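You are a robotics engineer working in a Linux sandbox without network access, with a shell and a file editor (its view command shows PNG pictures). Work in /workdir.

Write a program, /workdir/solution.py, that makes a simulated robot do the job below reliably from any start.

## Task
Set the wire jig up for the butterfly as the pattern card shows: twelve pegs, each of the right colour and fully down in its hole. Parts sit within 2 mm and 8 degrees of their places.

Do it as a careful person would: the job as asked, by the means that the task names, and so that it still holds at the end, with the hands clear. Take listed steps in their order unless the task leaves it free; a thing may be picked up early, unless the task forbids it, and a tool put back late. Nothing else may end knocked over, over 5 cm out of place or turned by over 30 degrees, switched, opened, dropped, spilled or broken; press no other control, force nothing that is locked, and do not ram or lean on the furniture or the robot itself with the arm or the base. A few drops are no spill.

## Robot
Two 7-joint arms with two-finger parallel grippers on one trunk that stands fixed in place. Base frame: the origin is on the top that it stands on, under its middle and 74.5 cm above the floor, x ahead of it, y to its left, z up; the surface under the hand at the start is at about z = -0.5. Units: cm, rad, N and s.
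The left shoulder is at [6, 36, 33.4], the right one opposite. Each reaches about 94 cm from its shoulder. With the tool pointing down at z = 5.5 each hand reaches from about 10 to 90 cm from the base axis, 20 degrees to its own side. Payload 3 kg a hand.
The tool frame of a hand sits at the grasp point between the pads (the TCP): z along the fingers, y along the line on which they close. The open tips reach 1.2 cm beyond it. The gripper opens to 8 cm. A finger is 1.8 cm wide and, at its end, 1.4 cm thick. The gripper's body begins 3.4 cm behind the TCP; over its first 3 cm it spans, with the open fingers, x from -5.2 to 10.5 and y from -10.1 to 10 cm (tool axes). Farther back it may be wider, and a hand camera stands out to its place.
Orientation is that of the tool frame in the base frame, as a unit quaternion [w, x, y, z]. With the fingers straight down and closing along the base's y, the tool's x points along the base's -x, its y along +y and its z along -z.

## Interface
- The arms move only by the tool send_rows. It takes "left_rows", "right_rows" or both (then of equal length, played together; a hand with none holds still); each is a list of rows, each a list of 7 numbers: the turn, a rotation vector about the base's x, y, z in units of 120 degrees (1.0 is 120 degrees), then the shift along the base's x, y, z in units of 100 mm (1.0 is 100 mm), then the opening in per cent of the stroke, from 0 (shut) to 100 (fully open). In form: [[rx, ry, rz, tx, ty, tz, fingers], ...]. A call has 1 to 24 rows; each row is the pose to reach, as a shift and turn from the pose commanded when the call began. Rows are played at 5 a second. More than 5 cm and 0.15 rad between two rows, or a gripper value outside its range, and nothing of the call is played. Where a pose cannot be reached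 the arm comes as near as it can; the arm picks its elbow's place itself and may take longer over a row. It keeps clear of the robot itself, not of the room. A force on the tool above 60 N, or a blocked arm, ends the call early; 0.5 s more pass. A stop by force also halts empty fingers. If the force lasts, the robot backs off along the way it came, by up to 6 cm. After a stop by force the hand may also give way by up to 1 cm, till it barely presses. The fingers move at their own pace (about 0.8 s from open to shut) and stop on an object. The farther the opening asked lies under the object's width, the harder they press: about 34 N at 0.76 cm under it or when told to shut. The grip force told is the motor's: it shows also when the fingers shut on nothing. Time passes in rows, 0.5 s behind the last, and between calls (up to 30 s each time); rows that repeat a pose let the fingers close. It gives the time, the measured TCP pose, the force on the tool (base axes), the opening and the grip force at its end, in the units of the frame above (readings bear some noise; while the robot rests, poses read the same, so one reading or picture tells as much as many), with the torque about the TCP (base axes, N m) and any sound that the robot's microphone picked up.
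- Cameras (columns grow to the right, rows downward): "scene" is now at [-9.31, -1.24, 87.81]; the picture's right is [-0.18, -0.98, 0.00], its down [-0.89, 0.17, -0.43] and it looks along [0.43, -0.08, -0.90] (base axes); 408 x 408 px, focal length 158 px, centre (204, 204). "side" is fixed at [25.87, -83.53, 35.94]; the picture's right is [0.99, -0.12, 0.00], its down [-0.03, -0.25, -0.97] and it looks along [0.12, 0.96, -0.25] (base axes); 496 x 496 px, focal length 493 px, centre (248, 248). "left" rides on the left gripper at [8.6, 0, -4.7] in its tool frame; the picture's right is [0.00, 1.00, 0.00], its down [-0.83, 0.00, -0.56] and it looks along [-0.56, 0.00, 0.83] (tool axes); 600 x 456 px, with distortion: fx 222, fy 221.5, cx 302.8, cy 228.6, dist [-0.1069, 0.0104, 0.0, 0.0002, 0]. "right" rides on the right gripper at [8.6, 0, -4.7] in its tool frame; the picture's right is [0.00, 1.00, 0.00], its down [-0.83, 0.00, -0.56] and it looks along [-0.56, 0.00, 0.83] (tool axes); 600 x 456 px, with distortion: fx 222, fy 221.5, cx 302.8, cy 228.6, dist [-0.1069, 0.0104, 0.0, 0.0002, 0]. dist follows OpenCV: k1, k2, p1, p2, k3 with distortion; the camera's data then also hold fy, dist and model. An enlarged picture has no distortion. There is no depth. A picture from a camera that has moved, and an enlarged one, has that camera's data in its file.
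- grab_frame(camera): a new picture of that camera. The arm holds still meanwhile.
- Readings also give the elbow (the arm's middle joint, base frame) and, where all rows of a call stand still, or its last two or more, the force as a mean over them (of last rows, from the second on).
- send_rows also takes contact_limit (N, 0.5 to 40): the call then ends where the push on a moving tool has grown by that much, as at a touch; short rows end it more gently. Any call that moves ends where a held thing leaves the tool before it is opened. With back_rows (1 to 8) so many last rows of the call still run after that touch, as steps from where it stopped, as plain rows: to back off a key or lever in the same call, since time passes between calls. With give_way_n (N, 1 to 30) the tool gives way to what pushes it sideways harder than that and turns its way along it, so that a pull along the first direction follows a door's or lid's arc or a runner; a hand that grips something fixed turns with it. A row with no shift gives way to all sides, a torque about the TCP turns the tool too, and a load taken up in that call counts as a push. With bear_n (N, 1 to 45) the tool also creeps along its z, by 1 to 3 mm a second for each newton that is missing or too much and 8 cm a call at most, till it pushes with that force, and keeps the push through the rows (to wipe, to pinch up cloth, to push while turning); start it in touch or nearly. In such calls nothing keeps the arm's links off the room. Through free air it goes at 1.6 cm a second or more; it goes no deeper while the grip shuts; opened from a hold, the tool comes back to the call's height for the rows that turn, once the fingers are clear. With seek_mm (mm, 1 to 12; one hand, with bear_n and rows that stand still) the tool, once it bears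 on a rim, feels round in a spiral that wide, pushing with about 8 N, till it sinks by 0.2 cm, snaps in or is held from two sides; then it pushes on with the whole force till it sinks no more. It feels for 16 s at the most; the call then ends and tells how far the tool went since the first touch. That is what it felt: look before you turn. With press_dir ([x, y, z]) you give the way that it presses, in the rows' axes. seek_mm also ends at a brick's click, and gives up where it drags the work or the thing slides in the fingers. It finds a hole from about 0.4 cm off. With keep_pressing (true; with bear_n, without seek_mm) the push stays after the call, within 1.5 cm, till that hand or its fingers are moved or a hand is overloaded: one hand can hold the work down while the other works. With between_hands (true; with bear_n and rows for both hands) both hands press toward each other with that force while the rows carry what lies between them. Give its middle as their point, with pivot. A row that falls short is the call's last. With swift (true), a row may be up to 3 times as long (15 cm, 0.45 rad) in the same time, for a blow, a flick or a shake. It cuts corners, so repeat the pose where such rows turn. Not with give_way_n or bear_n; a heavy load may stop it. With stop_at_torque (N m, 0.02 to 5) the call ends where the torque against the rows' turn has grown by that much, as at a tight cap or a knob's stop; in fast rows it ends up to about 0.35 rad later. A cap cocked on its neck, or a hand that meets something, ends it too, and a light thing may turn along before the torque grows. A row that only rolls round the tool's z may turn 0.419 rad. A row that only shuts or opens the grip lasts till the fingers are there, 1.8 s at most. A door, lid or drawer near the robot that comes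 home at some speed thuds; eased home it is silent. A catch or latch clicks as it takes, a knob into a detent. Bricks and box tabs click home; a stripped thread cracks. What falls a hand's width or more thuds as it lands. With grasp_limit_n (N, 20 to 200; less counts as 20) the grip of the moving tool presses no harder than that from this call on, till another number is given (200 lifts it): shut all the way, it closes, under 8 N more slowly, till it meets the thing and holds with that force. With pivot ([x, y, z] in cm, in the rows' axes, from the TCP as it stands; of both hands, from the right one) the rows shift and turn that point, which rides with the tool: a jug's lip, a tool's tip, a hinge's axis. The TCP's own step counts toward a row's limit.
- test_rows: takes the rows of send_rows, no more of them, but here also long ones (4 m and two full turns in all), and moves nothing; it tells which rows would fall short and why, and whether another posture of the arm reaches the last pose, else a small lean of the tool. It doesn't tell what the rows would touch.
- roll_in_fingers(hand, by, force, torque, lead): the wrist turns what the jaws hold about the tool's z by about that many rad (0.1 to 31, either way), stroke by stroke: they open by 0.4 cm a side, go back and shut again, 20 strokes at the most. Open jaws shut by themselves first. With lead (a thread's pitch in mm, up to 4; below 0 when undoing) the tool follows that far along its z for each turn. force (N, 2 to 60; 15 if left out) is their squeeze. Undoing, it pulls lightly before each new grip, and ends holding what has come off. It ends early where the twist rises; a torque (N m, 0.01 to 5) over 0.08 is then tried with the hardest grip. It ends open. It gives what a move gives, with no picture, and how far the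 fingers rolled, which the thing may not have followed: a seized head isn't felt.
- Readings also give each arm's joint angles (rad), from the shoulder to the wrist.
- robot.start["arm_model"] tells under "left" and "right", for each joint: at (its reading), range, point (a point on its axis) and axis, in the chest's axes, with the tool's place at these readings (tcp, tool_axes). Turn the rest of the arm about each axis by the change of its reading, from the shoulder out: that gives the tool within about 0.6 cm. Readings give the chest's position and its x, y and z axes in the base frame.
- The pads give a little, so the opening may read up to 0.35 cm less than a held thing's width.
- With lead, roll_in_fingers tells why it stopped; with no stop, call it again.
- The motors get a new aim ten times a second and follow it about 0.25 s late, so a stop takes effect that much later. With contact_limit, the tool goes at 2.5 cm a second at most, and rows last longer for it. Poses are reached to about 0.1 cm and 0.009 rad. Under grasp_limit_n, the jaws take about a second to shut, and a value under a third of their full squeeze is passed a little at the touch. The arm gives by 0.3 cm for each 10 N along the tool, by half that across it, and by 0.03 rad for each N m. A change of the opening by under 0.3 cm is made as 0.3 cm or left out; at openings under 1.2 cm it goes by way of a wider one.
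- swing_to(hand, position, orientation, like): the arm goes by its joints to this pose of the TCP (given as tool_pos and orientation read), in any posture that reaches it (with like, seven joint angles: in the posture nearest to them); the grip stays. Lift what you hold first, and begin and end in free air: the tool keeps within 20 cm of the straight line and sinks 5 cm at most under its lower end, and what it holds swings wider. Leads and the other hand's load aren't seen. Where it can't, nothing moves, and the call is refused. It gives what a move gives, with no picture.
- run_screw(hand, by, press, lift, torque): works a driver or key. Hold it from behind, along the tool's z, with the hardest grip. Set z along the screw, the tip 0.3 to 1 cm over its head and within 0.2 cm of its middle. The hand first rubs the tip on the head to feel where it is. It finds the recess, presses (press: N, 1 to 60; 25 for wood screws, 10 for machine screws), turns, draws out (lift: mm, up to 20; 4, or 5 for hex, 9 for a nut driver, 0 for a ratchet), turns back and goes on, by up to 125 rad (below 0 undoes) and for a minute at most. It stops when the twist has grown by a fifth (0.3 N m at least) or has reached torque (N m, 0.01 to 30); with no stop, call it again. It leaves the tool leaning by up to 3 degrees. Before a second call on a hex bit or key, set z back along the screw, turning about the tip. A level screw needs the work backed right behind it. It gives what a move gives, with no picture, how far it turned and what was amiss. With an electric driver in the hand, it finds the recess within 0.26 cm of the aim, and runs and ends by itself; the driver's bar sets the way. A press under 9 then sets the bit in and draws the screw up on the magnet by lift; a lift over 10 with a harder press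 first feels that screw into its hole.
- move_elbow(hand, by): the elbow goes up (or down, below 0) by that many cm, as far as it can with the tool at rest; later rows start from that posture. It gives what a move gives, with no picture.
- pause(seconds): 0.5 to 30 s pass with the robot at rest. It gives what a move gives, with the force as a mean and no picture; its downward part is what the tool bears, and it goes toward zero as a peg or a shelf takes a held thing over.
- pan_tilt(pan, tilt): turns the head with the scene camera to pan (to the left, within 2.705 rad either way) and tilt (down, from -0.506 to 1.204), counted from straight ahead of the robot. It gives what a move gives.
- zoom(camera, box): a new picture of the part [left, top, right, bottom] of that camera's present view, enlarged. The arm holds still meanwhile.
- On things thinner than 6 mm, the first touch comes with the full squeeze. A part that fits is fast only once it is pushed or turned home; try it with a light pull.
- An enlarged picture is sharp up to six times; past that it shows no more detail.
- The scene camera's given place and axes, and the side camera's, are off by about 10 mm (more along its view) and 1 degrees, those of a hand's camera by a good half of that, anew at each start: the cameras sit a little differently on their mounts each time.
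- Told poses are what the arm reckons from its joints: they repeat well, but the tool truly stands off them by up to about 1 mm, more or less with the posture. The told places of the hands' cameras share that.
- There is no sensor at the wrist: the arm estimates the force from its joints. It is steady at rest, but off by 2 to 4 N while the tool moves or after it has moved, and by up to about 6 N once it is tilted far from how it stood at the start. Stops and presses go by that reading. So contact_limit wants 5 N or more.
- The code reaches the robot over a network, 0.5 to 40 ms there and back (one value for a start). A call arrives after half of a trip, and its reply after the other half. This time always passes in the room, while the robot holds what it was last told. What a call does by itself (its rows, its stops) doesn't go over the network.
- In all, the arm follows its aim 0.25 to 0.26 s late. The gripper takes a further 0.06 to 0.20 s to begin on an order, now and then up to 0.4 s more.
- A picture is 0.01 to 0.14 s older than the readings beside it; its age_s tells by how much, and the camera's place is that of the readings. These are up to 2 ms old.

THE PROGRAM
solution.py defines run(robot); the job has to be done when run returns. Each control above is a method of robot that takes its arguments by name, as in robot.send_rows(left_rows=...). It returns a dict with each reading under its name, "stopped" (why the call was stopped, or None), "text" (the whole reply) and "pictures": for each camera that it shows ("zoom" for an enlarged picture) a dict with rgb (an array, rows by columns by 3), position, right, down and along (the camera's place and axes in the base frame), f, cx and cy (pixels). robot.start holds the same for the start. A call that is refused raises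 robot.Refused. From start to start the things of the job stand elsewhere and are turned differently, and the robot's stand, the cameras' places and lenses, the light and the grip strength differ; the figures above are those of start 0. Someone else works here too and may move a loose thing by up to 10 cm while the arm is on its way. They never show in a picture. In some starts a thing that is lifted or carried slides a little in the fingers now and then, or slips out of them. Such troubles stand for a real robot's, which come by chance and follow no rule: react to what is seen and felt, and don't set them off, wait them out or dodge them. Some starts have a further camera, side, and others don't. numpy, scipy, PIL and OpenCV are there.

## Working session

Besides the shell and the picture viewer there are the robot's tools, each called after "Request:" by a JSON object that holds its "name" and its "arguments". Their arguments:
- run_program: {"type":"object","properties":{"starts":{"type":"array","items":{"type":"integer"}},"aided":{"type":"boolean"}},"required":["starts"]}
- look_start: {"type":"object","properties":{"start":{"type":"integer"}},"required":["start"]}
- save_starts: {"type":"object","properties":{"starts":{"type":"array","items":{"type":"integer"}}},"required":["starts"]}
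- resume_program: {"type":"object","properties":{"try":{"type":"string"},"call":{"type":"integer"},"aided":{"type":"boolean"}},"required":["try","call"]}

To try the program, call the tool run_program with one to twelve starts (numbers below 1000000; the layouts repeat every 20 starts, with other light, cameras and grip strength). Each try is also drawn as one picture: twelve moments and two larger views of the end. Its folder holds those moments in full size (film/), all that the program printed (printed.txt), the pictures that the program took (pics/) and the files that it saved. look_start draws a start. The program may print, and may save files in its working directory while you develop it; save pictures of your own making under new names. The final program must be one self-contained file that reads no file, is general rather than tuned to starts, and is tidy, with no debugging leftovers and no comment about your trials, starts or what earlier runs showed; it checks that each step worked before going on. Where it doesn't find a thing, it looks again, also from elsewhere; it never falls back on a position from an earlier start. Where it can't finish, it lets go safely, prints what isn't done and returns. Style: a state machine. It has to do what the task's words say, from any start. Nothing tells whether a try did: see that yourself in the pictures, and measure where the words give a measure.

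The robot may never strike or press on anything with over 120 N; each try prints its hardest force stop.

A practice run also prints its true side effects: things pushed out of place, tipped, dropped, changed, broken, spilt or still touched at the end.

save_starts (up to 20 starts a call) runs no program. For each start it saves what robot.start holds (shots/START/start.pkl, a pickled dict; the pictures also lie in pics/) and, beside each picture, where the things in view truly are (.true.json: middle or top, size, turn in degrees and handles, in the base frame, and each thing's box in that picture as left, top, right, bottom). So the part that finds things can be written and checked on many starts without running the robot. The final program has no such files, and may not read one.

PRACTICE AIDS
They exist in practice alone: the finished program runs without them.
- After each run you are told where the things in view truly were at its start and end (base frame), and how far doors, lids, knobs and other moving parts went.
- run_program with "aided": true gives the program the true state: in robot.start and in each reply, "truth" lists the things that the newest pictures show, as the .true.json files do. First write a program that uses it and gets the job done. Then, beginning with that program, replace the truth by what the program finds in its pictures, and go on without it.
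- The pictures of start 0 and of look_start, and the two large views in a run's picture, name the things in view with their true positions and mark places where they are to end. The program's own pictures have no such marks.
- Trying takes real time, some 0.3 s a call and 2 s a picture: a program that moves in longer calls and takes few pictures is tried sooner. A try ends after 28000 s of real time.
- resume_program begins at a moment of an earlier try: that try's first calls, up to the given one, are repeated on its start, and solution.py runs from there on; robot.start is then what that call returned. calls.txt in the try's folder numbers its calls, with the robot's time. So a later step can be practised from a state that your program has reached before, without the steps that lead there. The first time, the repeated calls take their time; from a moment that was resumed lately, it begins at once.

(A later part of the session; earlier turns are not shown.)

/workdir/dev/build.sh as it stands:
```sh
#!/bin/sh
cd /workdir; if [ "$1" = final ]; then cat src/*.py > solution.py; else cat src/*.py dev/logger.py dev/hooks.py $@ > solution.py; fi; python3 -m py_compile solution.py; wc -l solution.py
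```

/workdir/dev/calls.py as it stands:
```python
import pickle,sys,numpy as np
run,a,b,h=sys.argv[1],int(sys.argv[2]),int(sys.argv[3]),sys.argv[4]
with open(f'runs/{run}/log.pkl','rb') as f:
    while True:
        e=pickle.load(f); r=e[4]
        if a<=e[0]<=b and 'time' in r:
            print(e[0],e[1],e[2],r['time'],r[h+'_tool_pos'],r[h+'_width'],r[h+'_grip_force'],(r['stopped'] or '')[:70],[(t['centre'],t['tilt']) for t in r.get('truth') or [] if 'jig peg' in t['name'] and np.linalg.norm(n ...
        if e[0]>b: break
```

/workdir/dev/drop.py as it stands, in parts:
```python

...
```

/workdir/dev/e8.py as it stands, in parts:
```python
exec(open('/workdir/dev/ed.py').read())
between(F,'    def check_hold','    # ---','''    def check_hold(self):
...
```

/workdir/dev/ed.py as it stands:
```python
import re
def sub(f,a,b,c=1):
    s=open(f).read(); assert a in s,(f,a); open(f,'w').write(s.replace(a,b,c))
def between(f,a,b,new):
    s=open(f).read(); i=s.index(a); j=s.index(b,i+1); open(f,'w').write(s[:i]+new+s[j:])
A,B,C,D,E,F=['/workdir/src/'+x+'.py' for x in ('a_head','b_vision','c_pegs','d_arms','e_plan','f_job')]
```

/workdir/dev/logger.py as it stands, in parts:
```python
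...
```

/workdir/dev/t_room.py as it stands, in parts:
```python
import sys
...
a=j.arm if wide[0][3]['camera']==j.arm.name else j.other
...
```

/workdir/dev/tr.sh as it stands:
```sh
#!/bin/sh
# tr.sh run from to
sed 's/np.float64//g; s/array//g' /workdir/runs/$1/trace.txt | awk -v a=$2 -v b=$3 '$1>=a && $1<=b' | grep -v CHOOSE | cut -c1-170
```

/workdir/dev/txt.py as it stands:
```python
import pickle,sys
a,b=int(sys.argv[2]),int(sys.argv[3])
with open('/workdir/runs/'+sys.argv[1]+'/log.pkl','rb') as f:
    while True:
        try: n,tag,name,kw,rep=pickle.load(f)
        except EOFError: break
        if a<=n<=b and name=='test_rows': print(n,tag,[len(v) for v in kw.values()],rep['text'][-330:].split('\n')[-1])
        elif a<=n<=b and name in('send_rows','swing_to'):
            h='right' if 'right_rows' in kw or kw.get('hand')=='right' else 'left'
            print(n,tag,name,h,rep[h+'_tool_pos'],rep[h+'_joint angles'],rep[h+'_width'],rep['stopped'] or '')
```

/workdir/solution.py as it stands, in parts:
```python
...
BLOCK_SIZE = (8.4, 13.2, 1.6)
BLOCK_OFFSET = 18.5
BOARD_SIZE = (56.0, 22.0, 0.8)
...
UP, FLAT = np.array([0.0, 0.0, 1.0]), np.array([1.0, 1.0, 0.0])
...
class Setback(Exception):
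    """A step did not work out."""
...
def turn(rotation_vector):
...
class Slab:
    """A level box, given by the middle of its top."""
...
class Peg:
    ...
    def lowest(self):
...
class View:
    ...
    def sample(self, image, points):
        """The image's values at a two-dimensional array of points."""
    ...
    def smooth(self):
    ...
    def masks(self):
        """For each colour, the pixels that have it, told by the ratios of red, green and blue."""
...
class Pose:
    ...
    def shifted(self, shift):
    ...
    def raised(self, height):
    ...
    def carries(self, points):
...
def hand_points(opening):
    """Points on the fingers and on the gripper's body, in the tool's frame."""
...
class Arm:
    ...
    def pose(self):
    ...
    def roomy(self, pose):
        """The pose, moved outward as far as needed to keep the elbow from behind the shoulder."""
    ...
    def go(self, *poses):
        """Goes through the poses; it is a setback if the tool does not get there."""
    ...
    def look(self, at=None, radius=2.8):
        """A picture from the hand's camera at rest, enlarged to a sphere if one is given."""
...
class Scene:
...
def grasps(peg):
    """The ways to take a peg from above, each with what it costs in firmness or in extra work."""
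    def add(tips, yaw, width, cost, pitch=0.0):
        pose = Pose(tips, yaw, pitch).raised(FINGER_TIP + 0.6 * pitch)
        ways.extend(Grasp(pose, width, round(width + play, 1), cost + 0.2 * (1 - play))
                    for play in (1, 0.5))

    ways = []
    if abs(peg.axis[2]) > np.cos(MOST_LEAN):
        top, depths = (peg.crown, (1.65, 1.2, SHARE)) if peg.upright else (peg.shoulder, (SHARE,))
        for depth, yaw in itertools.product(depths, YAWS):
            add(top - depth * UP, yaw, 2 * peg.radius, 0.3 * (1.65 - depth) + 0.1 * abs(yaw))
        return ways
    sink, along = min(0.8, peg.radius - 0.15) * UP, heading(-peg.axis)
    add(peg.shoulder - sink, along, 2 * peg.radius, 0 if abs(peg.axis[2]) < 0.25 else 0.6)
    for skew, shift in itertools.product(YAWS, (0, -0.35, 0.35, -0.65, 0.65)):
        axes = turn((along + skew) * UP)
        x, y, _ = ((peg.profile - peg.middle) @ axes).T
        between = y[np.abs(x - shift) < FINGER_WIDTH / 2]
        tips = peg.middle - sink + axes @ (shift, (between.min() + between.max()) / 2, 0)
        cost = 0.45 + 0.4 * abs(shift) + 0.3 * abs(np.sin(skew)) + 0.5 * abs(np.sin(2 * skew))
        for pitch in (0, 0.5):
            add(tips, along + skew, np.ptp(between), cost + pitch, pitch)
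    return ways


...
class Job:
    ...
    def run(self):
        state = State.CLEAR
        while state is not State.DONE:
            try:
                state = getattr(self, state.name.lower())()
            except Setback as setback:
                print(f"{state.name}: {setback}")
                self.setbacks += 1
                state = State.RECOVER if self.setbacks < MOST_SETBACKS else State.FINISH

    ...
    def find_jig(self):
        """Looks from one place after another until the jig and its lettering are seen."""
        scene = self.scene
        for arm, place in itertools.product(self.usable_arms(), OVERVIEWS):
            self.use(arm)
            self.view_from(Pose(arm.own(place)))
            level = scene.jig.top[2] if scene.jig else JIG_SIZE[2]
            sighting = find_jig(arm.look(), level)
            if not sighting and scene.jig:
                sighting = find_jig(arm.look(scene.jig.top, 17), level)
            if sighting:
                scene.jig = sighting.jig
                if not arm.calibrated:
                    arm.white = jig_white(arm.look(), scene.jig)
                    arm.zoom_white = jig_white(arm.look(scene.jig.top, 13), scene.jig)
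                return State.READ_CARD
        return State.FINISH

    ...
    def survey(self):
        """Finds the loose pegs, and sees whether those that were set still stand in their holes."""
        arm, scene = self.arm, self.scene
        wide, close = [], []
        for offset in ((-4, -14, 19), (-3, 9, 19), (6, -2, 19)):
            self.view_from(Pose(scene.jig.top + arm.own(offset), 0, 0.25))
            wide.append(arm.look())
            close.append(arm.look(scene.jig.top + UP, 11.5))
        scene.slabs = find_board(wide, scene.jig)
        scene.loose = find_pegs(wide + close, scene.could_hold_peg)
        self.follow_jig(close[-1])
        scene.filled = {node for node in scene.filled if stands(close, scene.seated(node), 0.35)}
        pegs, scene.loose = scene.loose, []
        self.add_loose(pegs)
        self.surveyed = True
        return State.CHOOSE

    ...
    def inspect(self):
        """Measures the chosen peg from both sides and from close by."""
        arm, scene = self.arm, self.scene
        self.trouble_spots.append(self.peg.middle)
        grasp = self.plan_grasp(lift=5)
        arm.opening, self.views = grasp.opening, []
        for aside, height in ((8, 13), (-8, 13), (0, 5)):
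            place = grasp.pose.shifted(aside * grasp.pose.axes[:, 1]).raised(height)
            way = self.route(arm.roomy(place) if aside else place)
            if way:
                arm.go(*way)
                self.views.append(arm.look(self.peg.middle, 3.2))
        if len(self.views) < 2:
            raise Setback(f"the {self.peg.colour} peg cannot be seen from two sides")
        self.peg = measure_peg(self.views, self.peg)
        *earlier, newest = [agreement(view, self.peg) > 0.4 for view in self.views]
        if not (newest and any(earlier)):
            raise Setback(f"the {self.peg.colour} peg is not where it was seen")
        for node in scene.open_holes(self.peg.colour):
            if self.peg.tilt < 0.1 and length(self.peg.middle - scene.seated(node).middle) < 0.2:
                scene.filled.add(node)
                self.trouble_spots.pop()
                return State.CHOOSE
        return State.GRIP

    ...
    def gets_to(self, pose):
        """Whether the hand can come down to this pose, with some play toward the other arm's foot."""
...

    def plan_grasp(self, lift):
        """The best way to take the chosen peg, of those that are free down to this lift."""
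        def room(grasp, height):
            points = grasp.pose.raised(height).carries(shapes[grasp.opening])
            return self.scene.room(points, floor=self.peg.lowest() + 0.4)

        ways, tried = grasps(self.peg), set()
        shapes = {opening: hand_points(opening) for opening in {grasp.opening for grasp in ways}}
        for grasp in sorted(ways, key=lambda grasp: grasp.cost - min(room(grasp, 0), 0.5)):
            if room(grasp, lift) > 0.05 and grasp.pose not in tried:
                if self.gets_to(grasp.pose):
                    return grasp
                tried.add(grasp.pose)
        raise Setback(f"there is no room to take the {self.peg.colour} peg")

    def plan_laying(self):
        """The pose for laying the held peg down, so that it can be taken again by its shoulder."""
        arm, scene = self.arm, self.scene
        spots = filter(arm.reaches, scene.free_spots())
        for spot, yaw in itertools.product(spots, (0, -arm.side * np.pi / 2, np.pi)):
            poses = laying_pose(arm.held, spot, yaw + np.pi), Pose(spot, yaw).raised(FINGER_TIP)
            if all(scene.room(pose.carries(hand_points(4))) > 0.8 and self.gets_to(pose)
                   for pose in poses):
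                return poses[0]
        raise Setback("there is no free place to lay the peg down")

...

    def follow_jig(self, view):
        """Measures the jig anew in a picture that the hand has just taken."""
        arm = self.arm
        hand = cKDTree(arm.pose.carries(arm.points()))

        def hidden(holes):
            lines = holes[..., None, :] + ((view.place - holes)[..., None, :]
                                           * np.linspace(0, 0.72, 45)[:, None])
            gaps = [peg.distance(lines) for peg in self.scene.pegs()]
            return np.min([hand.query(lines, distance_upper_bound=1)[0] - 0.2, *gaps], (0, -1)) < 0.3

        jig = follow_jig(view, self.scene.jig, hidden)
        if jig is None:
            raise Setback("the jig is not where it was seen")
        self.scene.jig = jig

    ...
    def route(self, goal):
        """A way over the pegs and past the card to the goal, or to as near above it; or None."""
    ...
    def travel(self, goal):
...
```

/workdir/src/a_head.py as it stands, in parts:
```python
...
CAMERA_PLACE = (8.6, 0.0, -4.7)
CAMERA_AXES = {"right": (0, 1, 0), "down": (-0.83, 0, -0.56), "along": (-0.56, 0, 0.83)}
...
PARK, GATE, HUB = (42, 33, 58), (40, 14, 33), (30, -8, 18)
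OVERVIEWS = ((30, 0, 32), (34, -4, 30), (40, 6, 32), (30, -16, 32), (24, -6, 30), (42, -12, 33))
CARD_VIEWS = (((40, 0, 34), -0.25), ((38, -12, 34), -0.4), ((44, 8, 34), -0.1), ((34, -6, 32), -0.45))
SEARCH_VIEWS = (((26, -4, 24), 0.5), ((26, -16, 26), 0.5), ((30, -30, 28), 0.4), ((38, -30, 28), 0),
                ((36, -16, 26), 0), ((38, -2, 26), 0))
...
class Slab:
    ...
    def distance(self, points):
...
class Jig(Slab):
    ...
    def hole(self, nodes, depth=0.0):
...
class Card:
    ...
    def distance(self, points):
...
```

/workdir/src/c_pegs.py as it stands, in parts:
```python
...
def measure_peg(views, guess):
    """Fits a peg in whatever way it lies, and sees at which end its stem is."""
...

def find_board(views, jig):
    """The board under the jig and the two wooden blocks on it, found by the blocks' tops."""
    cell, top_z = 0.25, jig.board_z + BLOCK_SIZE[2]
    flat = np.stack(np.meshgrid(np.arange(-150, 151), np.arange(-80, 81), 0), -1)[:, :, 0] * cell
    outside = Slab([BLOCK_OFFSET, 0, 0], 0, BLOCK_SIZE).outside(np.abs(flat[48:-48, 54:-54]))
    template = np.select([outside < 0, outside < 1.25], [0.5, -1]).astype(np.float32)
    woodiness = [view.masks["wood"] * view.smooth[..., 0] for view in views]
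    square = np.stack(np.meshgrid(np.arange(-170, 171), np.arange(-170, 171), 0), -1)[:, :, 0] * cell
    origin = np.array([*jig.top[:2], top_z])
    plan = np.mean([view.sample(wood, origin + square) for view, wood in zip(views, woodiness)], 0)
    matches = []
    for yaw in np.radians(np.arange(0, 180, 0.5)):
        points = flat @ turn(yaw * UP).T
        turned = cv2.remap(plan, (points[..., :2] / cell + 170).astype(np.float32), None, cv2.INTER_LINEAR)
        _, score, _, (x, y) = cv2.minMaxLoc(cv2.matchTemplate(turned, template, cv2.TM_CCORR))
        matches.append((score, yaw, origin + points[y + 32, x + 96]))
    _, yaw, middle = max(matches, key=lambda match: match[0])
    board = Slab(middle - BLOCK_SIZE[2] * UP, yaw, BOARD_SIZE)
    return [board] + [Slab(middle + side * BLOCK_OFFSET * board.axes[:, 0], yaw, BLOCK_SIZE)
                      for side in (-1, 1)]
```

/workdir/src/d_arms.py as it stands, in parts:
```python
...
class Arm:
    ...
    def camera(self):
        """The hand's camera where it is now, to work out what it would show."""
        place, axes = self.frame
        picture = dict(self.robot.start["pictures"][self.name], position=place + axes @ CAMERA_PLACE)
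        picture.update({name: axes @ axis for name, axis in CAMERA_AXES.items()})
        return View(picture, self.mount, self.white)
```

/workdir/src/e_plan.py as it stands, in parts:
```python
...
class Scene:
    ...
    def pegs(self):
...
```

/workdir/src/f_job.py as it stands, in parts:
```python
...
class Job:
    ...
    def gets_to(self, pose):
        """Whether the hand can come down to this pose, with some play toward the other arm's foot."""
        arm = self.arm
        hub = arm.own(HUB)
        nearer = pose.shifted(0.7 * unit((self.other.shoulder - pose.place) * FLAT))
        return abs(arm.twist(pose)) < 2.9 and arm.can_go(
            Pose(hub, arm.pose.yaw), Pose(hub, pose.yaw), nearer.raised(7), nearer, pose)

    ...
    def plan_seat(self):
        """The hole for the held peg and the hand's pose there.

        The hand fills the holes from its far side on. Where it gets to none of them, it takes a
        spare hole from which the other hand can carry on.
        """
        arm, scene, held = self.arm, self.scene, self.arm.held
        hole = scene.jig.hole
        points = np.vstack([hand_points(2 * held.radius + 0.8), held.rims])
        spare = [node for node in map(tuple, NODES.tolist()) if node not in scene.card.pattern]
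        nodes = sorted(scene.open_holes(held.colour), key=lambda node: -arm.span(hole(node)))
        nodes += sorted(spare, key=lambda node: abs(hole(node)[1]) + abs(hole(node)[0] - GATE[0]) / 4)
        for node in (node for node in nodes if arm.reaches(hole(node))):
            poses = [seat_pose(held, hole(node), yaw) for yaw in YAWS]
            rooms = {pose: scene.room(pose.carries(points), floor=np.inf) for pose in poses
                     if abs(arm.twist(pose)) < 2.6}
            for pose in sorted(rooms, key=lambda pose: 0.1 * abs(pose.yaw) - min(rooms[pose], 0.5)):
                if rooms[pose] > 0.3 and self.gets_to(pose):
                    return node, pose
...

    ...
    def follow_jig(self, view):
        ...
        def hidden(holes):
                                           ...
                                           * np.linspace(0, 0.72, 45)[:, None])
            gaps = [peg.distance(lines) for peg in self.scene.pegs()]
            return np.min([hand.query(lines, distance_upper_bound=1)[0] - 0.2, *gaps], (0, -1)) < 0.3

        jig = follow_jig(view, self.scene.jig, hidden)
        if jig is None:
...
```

```bash
cd /workdir && cp -r src src_018 && python3 - <<'E'
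exec(open('dev/ed.py').read())
s=open(C).read(); i=s.index('def find_board(')
open(C,'w').write(s[:i]+'''def level_grid(half_x, half_y, cell):
    """A level grid of points round the origin."""
    xs, ys = (np.arange(-half, half + cell / 2, cell) for half in (half_x, half_y))
    return np.stack(np.meshgrid(xs, ys, 0), -1)[:, :, 0]


def find_board(views, jig):
    """The board under the jig and the two wooden blocks on it, found by the blocks' tops."""
    cell, reach = 0.25, 42.5
    origin = np.array([*jig.top[:2], jig.board_z + BLOCK_SIZE[2]])
    ground = origin + level_grid(reach, reach, cell)
    wood = np.mean([view.sample(view.masks["wood"] * view.smooth[..., 0], ground)
                    for view in views], 0)
    outside = Slab([BLOCK_OFFSET, 0, 0], 0, BLOCK_SIZE).outside(np.abs(level_grid(24, 8, cell)))
    template = np.select([outside < 0, outside < 1.25], [0.5, -1]).astype(np.float32)
    strip, (rows, columns) = level_grid(37.5, 20, cell), template.shape
    matches = []
    for yaw in np.radians(np.arange(0, 180, 0.5)):
        points = strip @ turn(yaw * UP).T
        cells = ((points[..., :2] + reach) / cell).astype(np.float32)
        seen = cv2.remap(wood, cells, None, cv2.INTER_LINEAR)
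        _, score, _, (column, row) = cv2.minMaxLoc(cv2.matchTemplate(seen, template, cv2.TM_CCORR))
        matches.append((score, yaw, origin + points[row + rows // 2, column + columns // 2]))
    _, yaw, middle = max(matches, key=lambda match: match[0])
    board = Slab(middle - BLOCK_SIZE[2] * UP, yaw, BOARD_SIZE)
    return [board] + [Slab(middle + side * BLOCK_OFFSET * board.axes[:, 0], yaw, BLOCK_SIZE)
                      for side in (-1, 1)]


''')
sub(E,'for pitch in (0, 0.5):','for pitch in (0, 0.2, 0.5):')
between(F,'    def plan_grasp(','    def plan_laying(','''    def plan_grasp(self, lift):
        """The best way to take the chosen peg, of those that are free down to this lift.

        Ways on which the hand could just graze something come last.
        """
        def room(grasp, height):
            points = grasp.pose.raised(height).carries(shapes[grasp.opening])
            return self.scene.room(points, floor=self.peg.lowest() + 0.4)

        def order(grasp):
            free = room(grasp, 0)
            tight = free < 0.05
            return tight, grasp.cost * (0.1 if tight else 1) - min(free, 0.5)

        ways, tried = grasps(self.peg), set()
        shapes = {opening: hand_points(opening) for opening in {grasp.opening for grasp in ways}}
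        for grasp in sorted(ways, key=order):
            if grasp.pose not in tried and room(grasp, lift) > -0.2:
                if self.gets_to(grasp.pose):
                    return grasp
                tried.add(grasp.pose)
        raise Setback(f"there is no room to take the {self.peg.colour} peg")

''')
between(F,'        arm.opening, self.views = grasp.opening, []','        self.peg = measure_peg(','''        self.arm.opening = grasp.opening
        self.views = self.look_round(grasp.pose)
''')
sub(F,'''        arm, scene = self.arm, self.scene
        self.trouble_spots.append(self.peg.middle)''','''        scene = self.scene
        self.trouble_spots.append(self.peg.middle)''')
sub(F,'''    def follow_jig(self, view):''','''    def look_round(self, grasp_pose):
        """Pictures of the chosen peg from beside the grasp, and a last one from just above it."""
        arm, views = self.arm, []
        for ahead, aside in itertools.product((0, 7), (8, -8)):
            place = grasp_pose.shifted(aside * grasp_pose.axes[:, 1] + (ahead, 0, 13))
            way = len(views) < 2 and self.route(arm.roomy(place))
            if way:
                arm.go(*way)
                views.append(arm.look(self.peg.middle, 3.2))
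        if not views:
            raise Setback(f"the {self.peg.colour} peg cannot be seen from the side")
        self.travel(grasp_pose.raised(5))
        return views + [arm.look(self.peg.middle, 3.2)]

    def follow_jig(self, view):''')
sub(F,'except Setback as setback:','except (Setback, ValueError, cv2.error) as setback:')
E
tail -c 200 src_018/c_pegs.py | od -c | tail -3; dev/build.sh final; awk 'length>100{print FILENAME": "FNR": "length}' src/*.py; python3 dev/t_room.py runs/017_start94 680
python3 - <<'E'
import ast,re
s=open('/workdir/solution.py').read(); t=ast.parse(s)
names=set()
for n in ast.walk(t):
    if isinstance(n,(ast.FunctionDef,ast.ClassDef)): names.add(n.name)
    if isinstance(n,ast.Name) and isinstance(n.ctx,ast.Store): names.add(n.id)
    if isinstance(n,ast.Attribute) and isinstance(n.ctx,ast.Store): names.add(n.attr)
    if isinstance(n,ast.alias): names.add(n.asname or n.name)
print([x for x in names if len(re.findall(r'\b'+x+r'\b',s))<2])
for f in ast.walk(t):
    if isinstance(f,ast.FunctionDef):
        st={n.id for n in ast.walk(f) if isinstance(n,ast.Name) and isinstance(n.ctx,ast.Store)}|{a.arg for a in f.args.args}; ld={n.id for n in ast.walk(f) if isinstance(n,ast.Name) and isinstance(n.ctx,ast.Load)}
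        if st-ld-{'_','self'}: print(f.name,st-ld)
E
```

```text
0000260       f   o   r       s   i   d   e       i   n       (   -   1
0000300   ,       1   )   ]  \n  \n  \n
0000310
1510 solution.py
src/a_head.py: 56: 102
src/d_arms.py: 222: 101
src/f_job.py: 311: 102
src/f_job.py: 370: 102
src/f_job.py: 410: 101
[40.36  7.3   0.17] [-0.69 -0.73  0.  ] card 4.398724632813307 [np.float64(4.25), np.float64(0.65), np.float64(19.78), np.float64(10.74)]
[[ -0.13  -3.44   0.     4.     1.43   0.66  -0.13   2.07   0.31   8.86   2.27]
 [ -0.13  -3.44   0.     4.     1.31   0.92  -0.13   2.07   0.01   8.86   2.27]
 [ -0.13  -3.44   0.     3.5    1.53   0.66  -0.13   2.07   0.32   8.86   2.27]
 [ -0.13  -3.44   0.     3.5    1.41   0.92  -0.13   2.07   0.02   8.86   2.27]
 [ -0.13 -13.44   0.     3.8    1.4    0.35  -0.13   1.79  -0.08   9.61   2.27]
 [ -0.13 -13.44   0.     3.3    1.5    0.35  -0.13   1.88  -0.05   9.61   2.27]]
['inspect', 'search', 'read_card', 'verify', 'hand_over', 'insert', 'finish', 'calibrate', 'choose', 'survey', 'grip']
```

```bash
cd /workdir && python3 - <<'E'
exec(open('dev/ed.py').read())
between(F,'    def look_round(','    def follow_jig(self','''    def look_round(self, pose):
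        """Pictures of the chosen peg from both sides of this pose, and from just above it."""
        arm, views, above = self.arm, [], pose.raised(5)
        sides = [arm.roomy(pose.shifted(aside * pose.axes[:, 1] + (ahead, 0, 13)))
                 for ahead in (0, 7) for aside in (8, -8)]
        for place in (*sides, above):
            way = (len(views) < 2 or place is above) and self.route(place)
            if way:
                arm.go(*way)
                views.append(arm.look(self.peg.middle, 3.2))
        if len(views) < 2:
            raise Setback(f"the {self.peg.colour} peg cannot be seen from two sides")
        return views

''')
sub(A,'''CARD_VIEWS = (((40, 0, 34), -0.25), ((38, -12, 34), -0.4), ((44, 8, 34), -0.1), ((34, -6, 32), -0.45))''',
'''CARD_VIEWS = (((40, 0, 34), -0.25), ((38, -12, 34), -0.4), ((44, 8, 34), -0.1),
              ((34, -6, 32), -0.45))''')
sub(D,'''        picture = dict(self.robot.start["pictures"][self.name], position=place + axes @ CAMERA_PLACE)
        picture.update({name: axes @ axis for name, axis in CAMERA_AXES.items()})
''','''        picture = dict(self.robot.start["pictures"][self.name])
        picture.update({name: axes @ axis for name, axis in CAMERA_AXES.items()},
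                       position=place + axes @ CAMERA_PLACE)
''')
sub(F,'''"""Whether the hand can come down to this pose, with some play toward the other arm's foot."""''','''"""Whether the hand can come down to this pose, with some play toward the other arm."""''')
sub(F,'''        nodes += sorted(spare, key=lambda node: abs(hole(node)[1]) + abs(hole(node)[0] - GATE[0]) / 4)
''','''        nodes += sorted(spare,
                        key=lambda node: abs(hole(node)[1]) + abs(hole(node)[0] - GATE[0]) / 4)
''')
sub(F,'''            gaps = [peg.distance(lines) for peg in self.scene.pegs()]
            return np.min([hand.query(lines, distance_upper_bound=1)[0] - 0.2, *gaps], (0, -1)) < 0.3
''','''            gaps = [peg.distance(lines) for peg in self.scene.pegs()]
            gaps.append(hand.query(lines, distance_upper_bound=1)[0] - 0.2)
            return np.min(gaps, (0, -1)) < 0.3
''')
E
awk 'length>100{print FILENAME": "FNR": "length}' src/*.py; dev/build.sh dev/drop.py; df -h /workdir | tail -1
```

```text
1591 solution.py
/dev/vda        252G  7.6G   74G  10% /
```

Request:
{"name": "run_program", "arguments": {"starts": [69,94,83,99,62,66], "aided": true}}

```text
start 69: the program ran to its end; ended at 1493 s after 1629 calls; force stops 0; side effects: none; picture: runs/019_start69/film.png
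truly, at the start (base frame, cm): wire jig middle [33.9, -6.5, 1.2], turned -92.0 degrees; blue jig peg middle [28.1, 5.9, 1.5], turned -1.0 degrees; blue jig peg middle [32.7, -22.1, 2.5], turned -91.0 degrees; red jig peg middle [33.1, 10.1, 2.5], turned -91.0 degrees; red jig peg middle [32.7, -26.9, 2.5], turned -91.0 degrees; green jig peg middle [37.9, 10.0, 2.5], turned -91.0 degrees; green jig peg middle [37.5, -27.0, 2.5], turned -91.0 degrees; green jig peg middle [28.4, 14.9, 2.5], turned -91.0 degrees; green jig peg middle [27.9, -22.1, 2.5], turned -91.0 degrees; yellow jig peg middle [38.0, 14.8, 2.5], turned -91.0 degrees; yellow jig peg middle [27.9, -26.9, 2.5], turned -91.0 degrees; yellow jig peg middle [33.2, 14.9, 2.5], turned -91.0 degrees; yellow jig peg middle [37.5, -22.2, 2.5], turned -91.0 degrees; pattern card middle [57.6, 4.3, 12.8], turned -87.0 degrees; peg block middle [32.7, -24.5, 1.1], turned -91.0 degrees; peg block middle [33.1, 12.5, 1.1], turned -91.0 degrees
truly, at the end (base frame, cm): wire jig middle [33.9, -6.6, 1.2], turned -92.0 degrees; blue jig peg middle [27.6, 5.9, 1.6], turned -2.0 degrees; blue jig peg middle [37.7, -12.7, 2.7], turned -74.0 degrees; red jig peg middle [30.7, 5.5, 1.3], turned -84.0 degrees; red jig peg middle [29.8, -10.4, 2.7], turned -91.0 degrees; green jig peg middle [33.6, -14.6, 2.7], turned -79.0 degrees; green jig peg middle [31.9, -6.5, 2.7], turned -92.0 degrees; green jig peg middle [34.2, 1.4, 2.7], turned -94.0 degrees; green jig peg middle [35.9, -6.7, 2.7], turned -91.0 degrees; yellow jig peg middle [28.2, 1.7, 2.7], turned -117.0 degrees; yellow jig peg middle [39.8, -8.8, 2.7], turned -90.0 degrees; yellow jig peg middle [40.0, -4.8, 2.7], turned -91.0 degrees; yellow jig peg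 middle [27.6, -14.4, 2.7], turned 97.0 degrees
151 INSERT: the red peg has slipped out of the fingers
238 DROPPED yellow [36.83 13.52  7.87]
238 INSERT: the held thing left the tool
325 DROPPED green [36.35 -2.86  8.  ]
325 INSERT: the held thing left the tool
535 DROPPED blue [ 36.1  -15.83   7.91]
535 INSERT: the held thing left the tool
594 VERIFY: the left hand did not get to its place
650 GRIP: there is no room to take the blue peg
688 GRIP: there is no room to take the red peg
745 DROPPED yellow [ 33.31 -18.78   7.9 ]
745 INSERT: the held thing left the tool
861 INSPECT: the blue peg is not where it was seen
912 GRIP: row 15 goes too far
982 LAY_DOWN: there is no free place to lay the peg down
1156 GRIP: there is no room to take the blue peg
1274 GRIP: there is no room to take the red peg
1317 GRIP: there is no room to take the blue peg
1355 GRIP: there is no room to take the red peg
1399 GRIP: there is no room to take the blue peg
1438 GRIP: there is no room to take the red peg
1628 Not done: blue peg in B6, red peg in C2

start 94: the program ran to its end; ended at 734 s after 864 calls; force stops 0; side effects: none; picture: runs/019_start94/film.png
truly, at the start (base frame, cm): wire jig middle [26.1, 3.1, 0.9], turned -172.0 degrees; blue jig peg middle [18.7, 20.1, 1.7], turned -129.0 degrees; blue jig peg middle [27.1, -12.6, 2.2], turned -95.0 degrees; red jig peg middle [29.2, 14.4, 1.0], turned 174.0 degrees; red jig peg middle [26.7, -17.4, 2.2], turned -95.0 degrees; green jig peg middle [34.7, 19.0, 2.2], turned -95.0 degrees; green jig peg middle [31.5, -17.8, 2.2], turned -95.0 degrees; green jig peg middle [25.5, 24.7, 2.2], turned -95.0 degrees; green jig peg middle [22.3, -12.2, 2.2], turned -95.0 degrees; yellow jig peg middle [35.1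, 23.8, 2.2], turned -95.0 degrees; yellow jig peg middle [21.9, -17.0, 2.2], turned -95.0 degrees; yellow jig peg middle [30.3, 24.2, 2.2], turned -95.0 degrees; yellow jig peg middle [31.9, -13.0, 2.2], turned -95.0 degrees; pattern card middle [53.4, -4.6, 12.5], turned -97.0 degrees; peg block middle [26.9, -15.0, 0.8], turned -95.0 degrees; wire jig board middle [27.5, 3.5, -0.4], turned -95.0 degrees
truly, at the end (base frame, cm): wire jig middle [26.0, 3.1, 0.9], turned -172.0 degrees; blue jig peg middle [32.5, 0.0, 2.4], turned 101.0 degrees; blue jig peg middle [20.7, -1.7, 2.4], turned -95.0 degrees; red jig peg middle [29.4, 7.6, 2.4], turned 85.0 degrees; red jig peg middle [21.5, 6.5, 2.4], turned -95.0 degrees; green jig peg middle [25.8, 5.1, 2.4], turned -95.0 degrees; green jig peg middle [18.1, 2.0, 2.4], turned -95.0 degrees; green jig peg middle [33.9, 4.2, 2.4], turned -105.0 degrees; green jig peg middle [26.3, 1.1, 2.4], turned -16.0 degrees; yellow jig peg middle [17.3, 7.9, 2.4], turned -96.0 degrees; yellow jig peg middle [28.8, -2.6, 2.4], turned -95.0 degrees; yellow jig peg middle [33.1, 10.2, 2.4], turned -95.0 degrees; yellow jig peg middle [24.9, -3.1, 2.4], turned -98.0 degrees
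120 DROPPED blue [29.37  4.72  7.55]
120 INSERT: the held thing left the tool
386 DROPPED red [31.   -2.93 18.04]
386 INSERT: the held thing left the tool
594 DROPPED green [23.46 -8.33  7.53]
594 INSERT: the held thing left the tool
783 DROPPED yellow [28.96 -8.68  7.68]
783 INSERT: the held thing left the tool
864 All pegs are set as the card shows.

start 83: the program ran to its end; ended at 1010 s after 1141 calls; force stops 0; side effects: none; picture: runs/019_start83/film.png
truly, at the start (base frame, cm): wire jig middle [29.4, 2.4, 1.2], turned -173.0 degrees; blue jig peg middle [20.5, 17.1, 1.6], turned 102.0 degrees; blue jig peg middle [36.2, -13.0, 2.5], turned -78.0 degrees; red jig peg middle [29.6, 18.5, 2.5], turned -78.0 degrees; red jig peg middle [37.2, -17.7, 2.5], turned -78.0 degrees; green jig peg middle [34.3, 19.5, 2.5], turned -78.0 degrees; green jig peg middle [41.9, -16.7, 2.5], turned -78.0 degrees; green jig peg middle [23.9, 22.3, 2.5], turned -78.0 degrees; green jig peg middle [31.5, -14.0, 2.5], turned -78.0 degrees; yellow jig peg middle [33.3, 24.2, 2.5], turned -78.0 degrees; yellow jig peg middle [32.5, -18.6, 2.5], turned -78.0 degrees; yellow jig peg middle [28.6, 23.2, 2.5], turned -78.0 degrees; yellow jig peg middle [40.9, -12.0, 2.5], turned -78.0 degrees; peg block middle [36.7, -15.3, 1.1], turned -78.0 degrees; pattern card middle [54.5, 12.6, 12.8], turned -75.0 degrees; wire jig board middle [31.9, 2.6, -0.1], turned -78.0 degrees
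truly, at the end (base frame, cm): wire jig middle [29.3, 2.4, 1.2], turned -173.0 degrees; blue jig peg middle [23.8, -2.3, 2.7], turned 3.0 degrees; blue jig peg middle [35.7, -0.9, 2.7], turned -88.0 degrees; red jig peg middle [24.9, 5.9, 2.7], turned -87.0 degrees; red jig peg middle [32.8, 6.8, 2.7], turned -77.0 degrees; green jig peg middle [29.1, 4.4, 2.7], turned -79.0 degrees; green jig peg middle [21.4, 1.4, 2.7], turned 144.0 degrees; green jig peg middle [37.3, 3.3, 2.7], turned -78.0 degrees; green jig peg middle [29.6, 0.4, 2.7], turned -74.0 degrees; yellow jig peg middle [20.7, 7.4, 2.7], turned -79.0 degrees; yellow jig peg middle [32.0, -3.4, 2.7], turned -77.0 degrees; yellow jig peg middle [36.6, 9.2, 2.7], turned -78.0 degrees; yellow jig peg middle [28.0, -3.8, 2.7], turned -79.0 degrees
188 DROPPED red [29.99 16.81  8.02]
188 INSERT: the held thing left the tool
327 DROPPED blue [30.99 -2.9  18.03]
327 INSERT: the held thing left the tool
552 DROPPED green [27.09 -3.83  7.84]
552 INSERT: the held thing left the tool
690 INSERT: the jig is not where it was seen
847 DROPPED red [31.06 -2.98 17.99]
847 INSERT: the held thing left the tool
1141 All pegs are set as the card shows.

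start 99: the program ran to its end; ended at 1027 s after 1294 calls; force stops 0; side effects: none; picture: runs/019_start99/film.png
truly, at the start (base frame, cm): wire jig middle [27.5, 11.4, 1.7], turned 83.0 degrees; blue jig peg middle [24.7, 26.9, 2.9], turned -83.0 degrees; blue jig peg middle [33.2, -4.5, 2.9], turned -83.0 degrees; red jig peg middle [29.4, 27.5, 2.9], turned -83.0 degrees; red jig peg middle [33.7, -9.2, 2.9], turned -83.0 degrees; green jig peg middle [34.2, 28.1, 2.9], turned -83.0 degrees; green jig peg middle [38.5, -8.7, 2.9], turned -83.0 degrees; green jig peg middle [24.1, 31.7, 2.9], turned -83.0 degrees; green jig peg middle [28.4, -5.0, 2.9], turned -83.0 degrees; yellow jig peg middle [37.1, 30.2, 2.4], turned -35.0 degrees; yellow jig peg middle [29.0, -9.8, 2.9], turned -83.0 degrees; yellow jig peg middle [28.9, 32.3, 2.9], turned -83.0 degrees; yellow jig peg middle [37.9, -3.9, 2.9], turned -83.0 degrees; pattern card middle [56.2, 9.9, 13.2], turned -78.0 degrees; peg block middle [29.1, 29.9, 1.6], turned -83.0 degrees
truly, at the end (base frame, cm): wire jig middle [27.5, 11.4, 1.7], turned 84.0 degrees; blue jig peg middle [24.2, 17.8, 3.1], turned -93.0 degrees; blue jig peg middle [22.8, 5.9, 3.1], turned -79.0 degrees; red jig peg middle [31.9, 14.9, 3.1], turned -83.0 degrees; red jig peg middle [31.0, 7.0, 3.1], turned -77.0 degrees; green jig peg middle [28.4, 19.3, 3.1], turned -82.0 degrees; green jig peg middle [25.5, 11.6, 3.1], turned -81.0 degrees; green jig peg middle [29.5, 11.2, 3.1], turned 11.0 degrees; green jig peg middle [26.6, 3.4, 3.1], turned -83.0 degrees; yellow jig peg middle [36.4, 24.2, 1.4], turned 7.0 degrees; yellow jig peg middle [32.6, 2.7, 3.1], turned -83.0 degrees; yellow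 jig peg middle [21.3, 10.1, 3.1], turned -83.0 degrees; yellow jig peg middle [21.8, 14.1, 3.1], turned -84.0 degrees
120 DROPPED yellow [36.12 26.32  8.27]
120 INSERT: the held thing left the tool
186 GRIP: the green peg has slipped out of the fingers
345 DROPPED green [28.37 19.24  8.4 ]
345 INSERT: the held thing left the tool
401 GRIP: the fingers met something on the way to the yellow peg
529 DROPPED blue [28.06  0.66  8.31]
529 INSERT: the held thing left the tool
576 GRIP: the red peg has slipped out of the fingers
770 DROPPED green [26.51 22.38  8.39]
770 INSERT: the held thing left the tool
912 GRIP: the fingers met something on the way to the yellow peg
955 GRIP: the fingers met something on the way to the yellow peg
998 GRIP: the fingers met something on the way to the yellow peg
1294 Not done: yellow peg in I1

start 62: the program ran to its end; ended at 634 s after 809 calls; force stops 0; side effects: none; picture: runs/019_start62/film.png
truly, at the start (base frame, cm): wire jig middle [31.4, -2.5, 1.6], turned -79.0 degrees; blue jig peg middle [20.8, 9.6, 2.3], turned -15.0 degrees; blue jig peg middle [35.5, -18.1, 2.8], turned -79.0 degrees; red jig peg middle [29.3, 13.5, 2.8], turned -79.0 degrees; red jig peg middle [36.4, -22.9, 2.8], turned -79.0 degrees; green jig peg middle [34.0, 14.4, 2.8], turned -79.0 degrees; green jig peg middle [41.1, -21.9, 2.8], turned -79.0 degrees; green jig peg middle [23.7, 17.3, 2.8], turned -79.0 degrees; green jig peg middle [30.8, -19.1, 2.8], turned -79.0 degrees; yellow jig peg middle [33.1, 19.1, 2.8], turned -79.0 degrees; yellow jig peg middle [31.7, -23.8, 2.8], turned -79.0 degrees; yellow jig peg middle [28.4, 18.2, 2.8], turned -79.0 degrees; yellow jig peg middle [40.2, -17.2, 2.8], turned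 -79.0 degrees; pattern card middle [54.0, 10.1, 13.1], turned -83.0 degrees; peg block middle [35.9, -20.5, 1.5], turned -79.0 degrees; peg block middle [28.9, 15.8, 1.5], turned -79.0 degrees
truly, at the end (base frame, cm): wire jig middle [31.4, -2.6, 1.6], turned -79.0 degrees; blue jig peg middle [34.2, 4.1, 3.0], turned -75.0 degrees; blue jig peg middle [36.5, -7.7, 3.0], turned -79.0 degrees; red jig peg middle [26.8, 0.6, 3.0], turned -79.0 degrees; red jig peg middle [28.3, -7.3, 3.0], turned -78.0 degrees; green jig peg middle [33.4, -2.2, 3.0], turned -79.0 degrees; green jig peg middle [29.5, -3.0, 3.0], turned -79.0 degrees; green jig peg middle [29.9, 5.3, 3.0], turned -79.0 degrees; green jig peg middle [33.0, -10.4, 3.0], turned -79.0 degrees; yellow jig peg middle [27.1, -11.6, 3.0], turned -124.0 degrees; yellow jig peg middle [37.7, -3.4, 3.0], turned -79.0 degrees; yellow jig peg middle [36.9, 0.5, 3.0], turned -39.0 degrees; yellow jig peg middle [24.0, 4.1, 3.0], turned -79.0 degrees
188 DROPPED yellow [36.08  2.37  8.25]
188 INSERT: the held thing left the tool
309 DROPPED yellow [35.37  7.89  8.31]
309 INSERT: the held thing left the tool
501 DROPPED green [ 31.12 -17.45   8.3 ]
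501 INSERT: the held thing left the tool
657 DROPPED red [ 33.75 -17.73   8.26]
657 INSERT: the held thing left the tool
809 All pegs are set as the card shows.

start 66: the program ran to its end; ended at 1063 s after 1269 calls; force stops 0; side effects: none; picture: runs/019_start66/film.png
truly, at the start (base frame, cm): wire jig middle [26.2, -0.7, 1.5], turned -87.0 degrees; blue jig peg middle [17.6, 13.7, 2.3], turned 60.0 degrees; blue jig peg middle [28.2, -16.7, 2.8], turned -87.0 degrees; red jig peg middle [26.3, 15.4, 2.8], turned -87.0 degrees; red jig peg middle [28.5, -21.5, 2.8], turned -87.0 degrees; green jig peg middle [31.0, 15.7, 2.8], turned -87.0 degrees; green jig peg middle [33.3, -21.2, 2.8], turned -87.0 degrees; green jig peg middle [21.2, 19.9, 2.8], turned -87.0 degrees; green jig peg middle [23.4, -17.0, 2.8], turned -87.0 degrees; yellow jig peg middle [30.8, 20.5, 2.8], turned -87.0 degrees; yellow jig peg middle [23.7, -21.8, 2.8], turned -87.0 degrees; yellow jig peg middle [26.0, 20.2, 2.8], turned -87.0 degrees; yellow jig peg middle [33.0, -16.4, 2.8], turned -87.0 degrees; pattern card middle [52.2, -5.6, 13.1], turned -95.0 degrees; peg block middle [28.3, -19.1, 1.4], turned -87.0 degrees
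truly, at the end (base frame, cm): wire jig middle [26.2, -0.7, 1.5], turned -87.0 degrees; blue jig peg middle [29.9, 5.5, 3.0], turned 60.0 degrees; blue jig peg middle [30.6, -6.5, 3.0], turned -86.0 degrees; red jig peg middle [22.0, 3.0, 3.0], turned -86.0 degrees; red jig peg middle [22.5, -5.0, 3.0], turned -86.0 degrees; green jig peg middle [28.5, 12.0, 1.4], turned -77.0 degrees; green jig peg middle [28.2, -0.6, 3.0], turned -86.0 degrees; green jig peg middle [25.7, 7.2, 3.0], turned -86.0 degrees; green jig peg middle [26.7, -8.7, 3.0], turned -86.0 degrees; yellow jig peg middle [32.1, 1.6, 3.0], turned -86.0 degrees; yellow jig peg middle [20.7, -9.1, 3.0], turned -85.0 degrees; yellow jig peg middle [31.1, 11.5, 1.2], turned -38.0 degrees; yellow jig peg middle [19.7, 6.9, 3.0], turned 105.0 degrees
189 DROPPED yellow [30.27  7.24  8.32]
189 INSERT: the held thing left the tool
310 DROPPED green [30.65 13.87  8.19]
310 INSERT: the held thing left the tool
349 GRIP: there is no room to take the green peg
392 GRIP: the fingers met something on the way to the yellow peg
486 DROPPED yellow [ 22.35 -16.34   8.25]
486 INSERT: the held thing left the tool
642 DROPPED yellow [ 32.63 -11.19   8.28]
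642 INSERT: the held thing left the tool
739 LAY_DOWN: the yellow peg has slipped out of the fingers
854 GRIP: the fingers met something on the way to the yellow peg
900 GRIP: there is no room to take the green peg
940 GRIP: there is no room to take the green peg
984 GRIP: the fingers met something on the way to the yellow peg
1033 GRIP: the fingers met something on the way to the yellow peg
1078 GRIP: there is no room to take the green peg
1269 Not done: green peg in E3, yellow peg in F7
```

```bash
cd /workdir && dev/tr.sh 019_start99 375 402 | grep -v "^...       [bgr]"; python3 dev/calls.py 019_start99 397 401 right | cut -c1-260; python3 dev/calls.py 019_start99 397 401 left | cut -c1-260; dev/tr.sh 019_start66 335 393| grep -v "^...       [br]";  dev/tr.sh 019_start69 585 595; python3 dev/txt.py 019_start69 590 595 | cut -c1-400; dev/tr.sh 019_start69 885 913;  python3 dev/txt.py 019_start69 905 914 | cut -c1-400
```

```text
384    peg green [28.37 19.33  3.13] err [-0.03  0.03  0.03] tilt 0/0 [ 0.  0. -1.] [0.93 0.93 1.  ]
384 INSPECT right t 271.8
385    grasp [36.09 23.5   2.17] 36 0 2.580063509461101 3.1 1.38
397    peg yellow [36.39 24.25  1.32] err [-0.01  0.05 -0.08] tilt 90/90 [-0.11  0.99  0.  ] [0.9 1.  1. ]
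397 GRIP right t 279.8
398    grasp [37.04 24.32  2.07] 7 0 3.300000000000001 3.8 1.11
401    feel True [0.08 0.09 1.52] [ 0.8 -0.6 -1.1]
401 !! GRIP: the fingers met something on the way to the yellow peg
401 RECOVER right t 284.4
400 grip send_rows 282.0 [37.12, 24.38, 6.66] 3.8 0.2  [([36.4, 24.2, 1.4], 90)] []
401 grip send_rows 284.4 [37.12, 24.41, 3.59] 3.8 0.2 stopped in row 9 (right hand): the force on the tool changed by as muc [([36.4, 24.2, 1.4], 90)] []
400 grip send_rows 282.0 [41.97, 32.99, 57.95] 8.02 0.0  [] []
401 grip send_rows 284.4 [41.96, 32.99, 57.95] 8.02 0.1 stopped in row 9 (right hand): the force on the tool changed by as muc [] []
336    jig [26.23 -0.68  2.48] -86.53
336    filled 4 loose 8
336       green [28.52 11.85  1.96] err [ 0.02 -0.15  0.56] tilt 116/90
336       green [ 23.44 -17.16   2.61] err [ 0.04 -0.16 -0.19] tilt 0/0
336       green [ 33.42 -21.41   2.62] err [ 0.12 -0.21 -0.18] tilt 0/0
336       yellow [31.04 11.52  1.43] err [-0.06  0.02  0.23] tilt 90/90
336       yellow [ 33.09 -16.57   2.66] err [ 0.09 -0.17 -0.14] tilt 0/0
336       yellow [ 23.71 -21.93   2.78] err [ 0.01 -0.13 -0.02] tilt 0/0
336 INSPECT right t 246.8
337    grasp [27.94 12.53  2.57] 108 0.5 2.4472182745046114 2.9 1.91
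349    peg green [28.44 12.05  1.49] err [-0.06  0.05  0.09] tilt 90/90 [0.97 0.24 0.  ] [0.92 0.93 0.97]
349 GRIP right t 261.0
349 !! GRIP: there is no room to take the green peg
349 RECOVER right t 261.0
351 FIND_JIG right t 268.6
355    jig [26.18 -0.71  2.5 ] -86.53
355 READ_CARD right t 270.9
359 SURVEY right t 273.1
374    jig [26.19 -0.69  2.45] -86.54
374    filled 4 loose 8
374       green [28.43 12.    1.64] err [-0.07 -0.    0.24] tilt 90/90
374       green [ 23.42 -17.06   2.77] err [ 0.02 -0.06 -0.03] tilt 7/0
374       green [ 33.32 -21.3    2.72] err [ 0.02 -0.1  -0.08] tilt 0/0
374       yellow [31.   11.5   1.46] err [-0.1  -0.    0.26] tilt 90/90
374       yellow [ 33.03 -16.51   2.75] err [ 0.03 -0.11 -0.05] tilt 0/0
374       yellow [ 23.72 -21.9    2.8 ] err [ 0.02 -0.1   0.  ] tilt 0/0
374 INSPECT right t 281.0
375    grasp [31.6  12.53  2.21] -100 0 1.8892304845413264 2.4 1.39
388    peg yellow [31.12 11.46  1.24] err [ 0.02 -0.04  0.04] tilt 90/90 [-0.62 -0.79  0.  ] [0.98 1.   0.85]
388 GRIP right t 298.4
389    grasp [31.67 12.52  1.99] -98 0 1.8892304845413308 2.4 1.39
392    feel True [-0.07  0.02  1.47] [-1.3  0.5  1.9]
392 !! GRIP: the fingers met something on the way to the yellow peg
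392 RECOVER right t 302.2
587    jig [33.9  -6.56  2.16] -91.91
588    hold True [ 0.02 -0.    0.61] [31.9  -6.51  6.64] err [ 0.1  -0.01  0.04] tilt 0/0
589    feel False [ 0.03 -0.01 -0.01] [-0.1 -0.2  1. ]
590    feel True [ 0.09 -0.02  1.45] [-0.3  2.2  0.8]
591    feel True [ 0.11 -0.02  2.01] [0.  0.8 0.3]
592    feel False [ 0.09 -0.01  1.08] [-2.9 10.  26.1]
593 VERIFY left t 476.3
594 !! VERIFY: the left hand did not get to its place
594 RECOVER left t 477.2
590 insert send_rows left [32.02, -6.51, 4.72] [0.852, 0.426, 0.143, 2.379, -0.162, 0.346, 1.133] 1.49 stopped in row 7 (left hand): the force on the tool changed by as much as was asked; the commanded pose now lies on the row's line, as far along as the tool got
591 insert send_rows left [32.04, -6.51, 4.68] [0.86, 0.429, 0.138, 2.372, -0.168, 0.356, 1.14] 1.49 stopped in row 6 (left hand): the force on the tool changed by as much as was asked; the commanded pose now lies on the row's line, as far along as the tool got
592 insert send_rows left [32.02, -6.5, 3.75] [0.876, 0.452, 0.12, 2.375, -0.183, 0.312, 1.155] 1.52 
593 insert send_rows left [32.02, -6.51, 3.75] [0.876, 0.452, 0.119, 2.375, -0.183, 0.312, 1.155] 2.42 
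594 verify send_rows left [31.88, -6.48, 7.69] [0.846, 0.344, 0.159, 2.396, -0.141, 0.412, 1.124] 2.42 
595 recover send_rows left [30.05, -7.97, 18.01] [0.84, 0.101, 0.23, 2.386, -0.044, 0.656, 1.101] 2.42 
886    jig [33.92 -6.53  2.18] -92.05
886    filled 8 loose 4
886       blue [27.64  5.92  1.64] err [0.04 0.02 0.04] tilt 90/90
886       blue [14.54  2.98  0.72] err [ 0.04  0.08 -0.08] tilt 90/90
886       red [30.76  5.52  1.47] err [0.06 0.02 0.17] tilt 90/90
886       yellow [ 35.67 -18.14   1.13] err [0.07 0.06 0.23] tilt 90/90
886 INSPECT right t 739.9
887    grasp [ 35.74 -18.69   1.88] -86 0 3.393993572403841 4.4 1.18
899    peg yellow [ 35.72 -18.17   0.97] err [0.12 0.03 0.07] tilt 90/90 [-0.97 -0.23  0.  ] [0.73 0.58 0.62]
899 GRIP right t 753.4
912 !! GRIP: row 15 goes too far
912 RECOVER right t 753.4
905 grip [15] right hand would fall short: row 7, 8 (row 7: joint 5, 7 at its end (1 is at the shoulder); short by 2.3 cm and 4.485 rad; another posture of the arm reaches the last pose)
906 grip [17] right hand would fall short: row 7, 8, 9, 10, 11, 12, 13, 14, 15 (row 7: joint 5, 7 at its end (1 is at the shoulder); short by 2.3 cm and 4.485 rad; another posture of the arm reaches the last pose)
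907 grip [15] right hand would fall short: row 7, 8 (row 7: joint 5, 7 at its end (1 is at the shoulder); short by 2.3 cm and 4.485 rad; another posture of the arm reaches the last pose)
908 grip [15] right hand would fall short: row 7, 8 (row 7: joint 5, 7 at its end (1 is at the shoulder); short by 2.3 cm and 4.485 rad; another posture of the arm reaches the last pose)
909 grip [15] right hand would fall short: row 7, 8 (row 7: joint 5, 7 at its end (1 is at the shoulder); short by 2.3 cm and 4.485 rad; another posture of the arm reaches the last pose)
910 grip [15] right hand would fall short: row 7, 8 (row 7: joint 5, 7 at its end (1 is at the shoulder); short by 2.3 cm and 4.485 rad; another posture of the arm reaches the last pose)
911 grip [17] right hand would fall short: row 7, 8, 9, 10, 11, 12, 13, 14, 15 (row 7: joint 5, 7 at its end (1 is at the shoulder); short by 2.3 cm and 4.485 rad; another posture of the arm reaches the last pose)
912 grip [17] right hand would fall short: row 7, 8, 9, 10, 11, 12, 13, 14, 15 (row 7: joint 5, 7 at its end (1 is at the shoulder); short by 2.3 cm and 4.485 rad; another posture of the arm reaches the last pose)
913 recover send_rows right [33.43, -7.83, 14.45] [0.74, -0.082, 0.061, 2.749, 0.007, 0.473, -0.262] 4.37 
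914 recover send_rows right [30.86, 4.19, 17.09] [0.855, 0.049, 0.161, 2.482, -0.021, 0.616, -2.838] 4.37 
```

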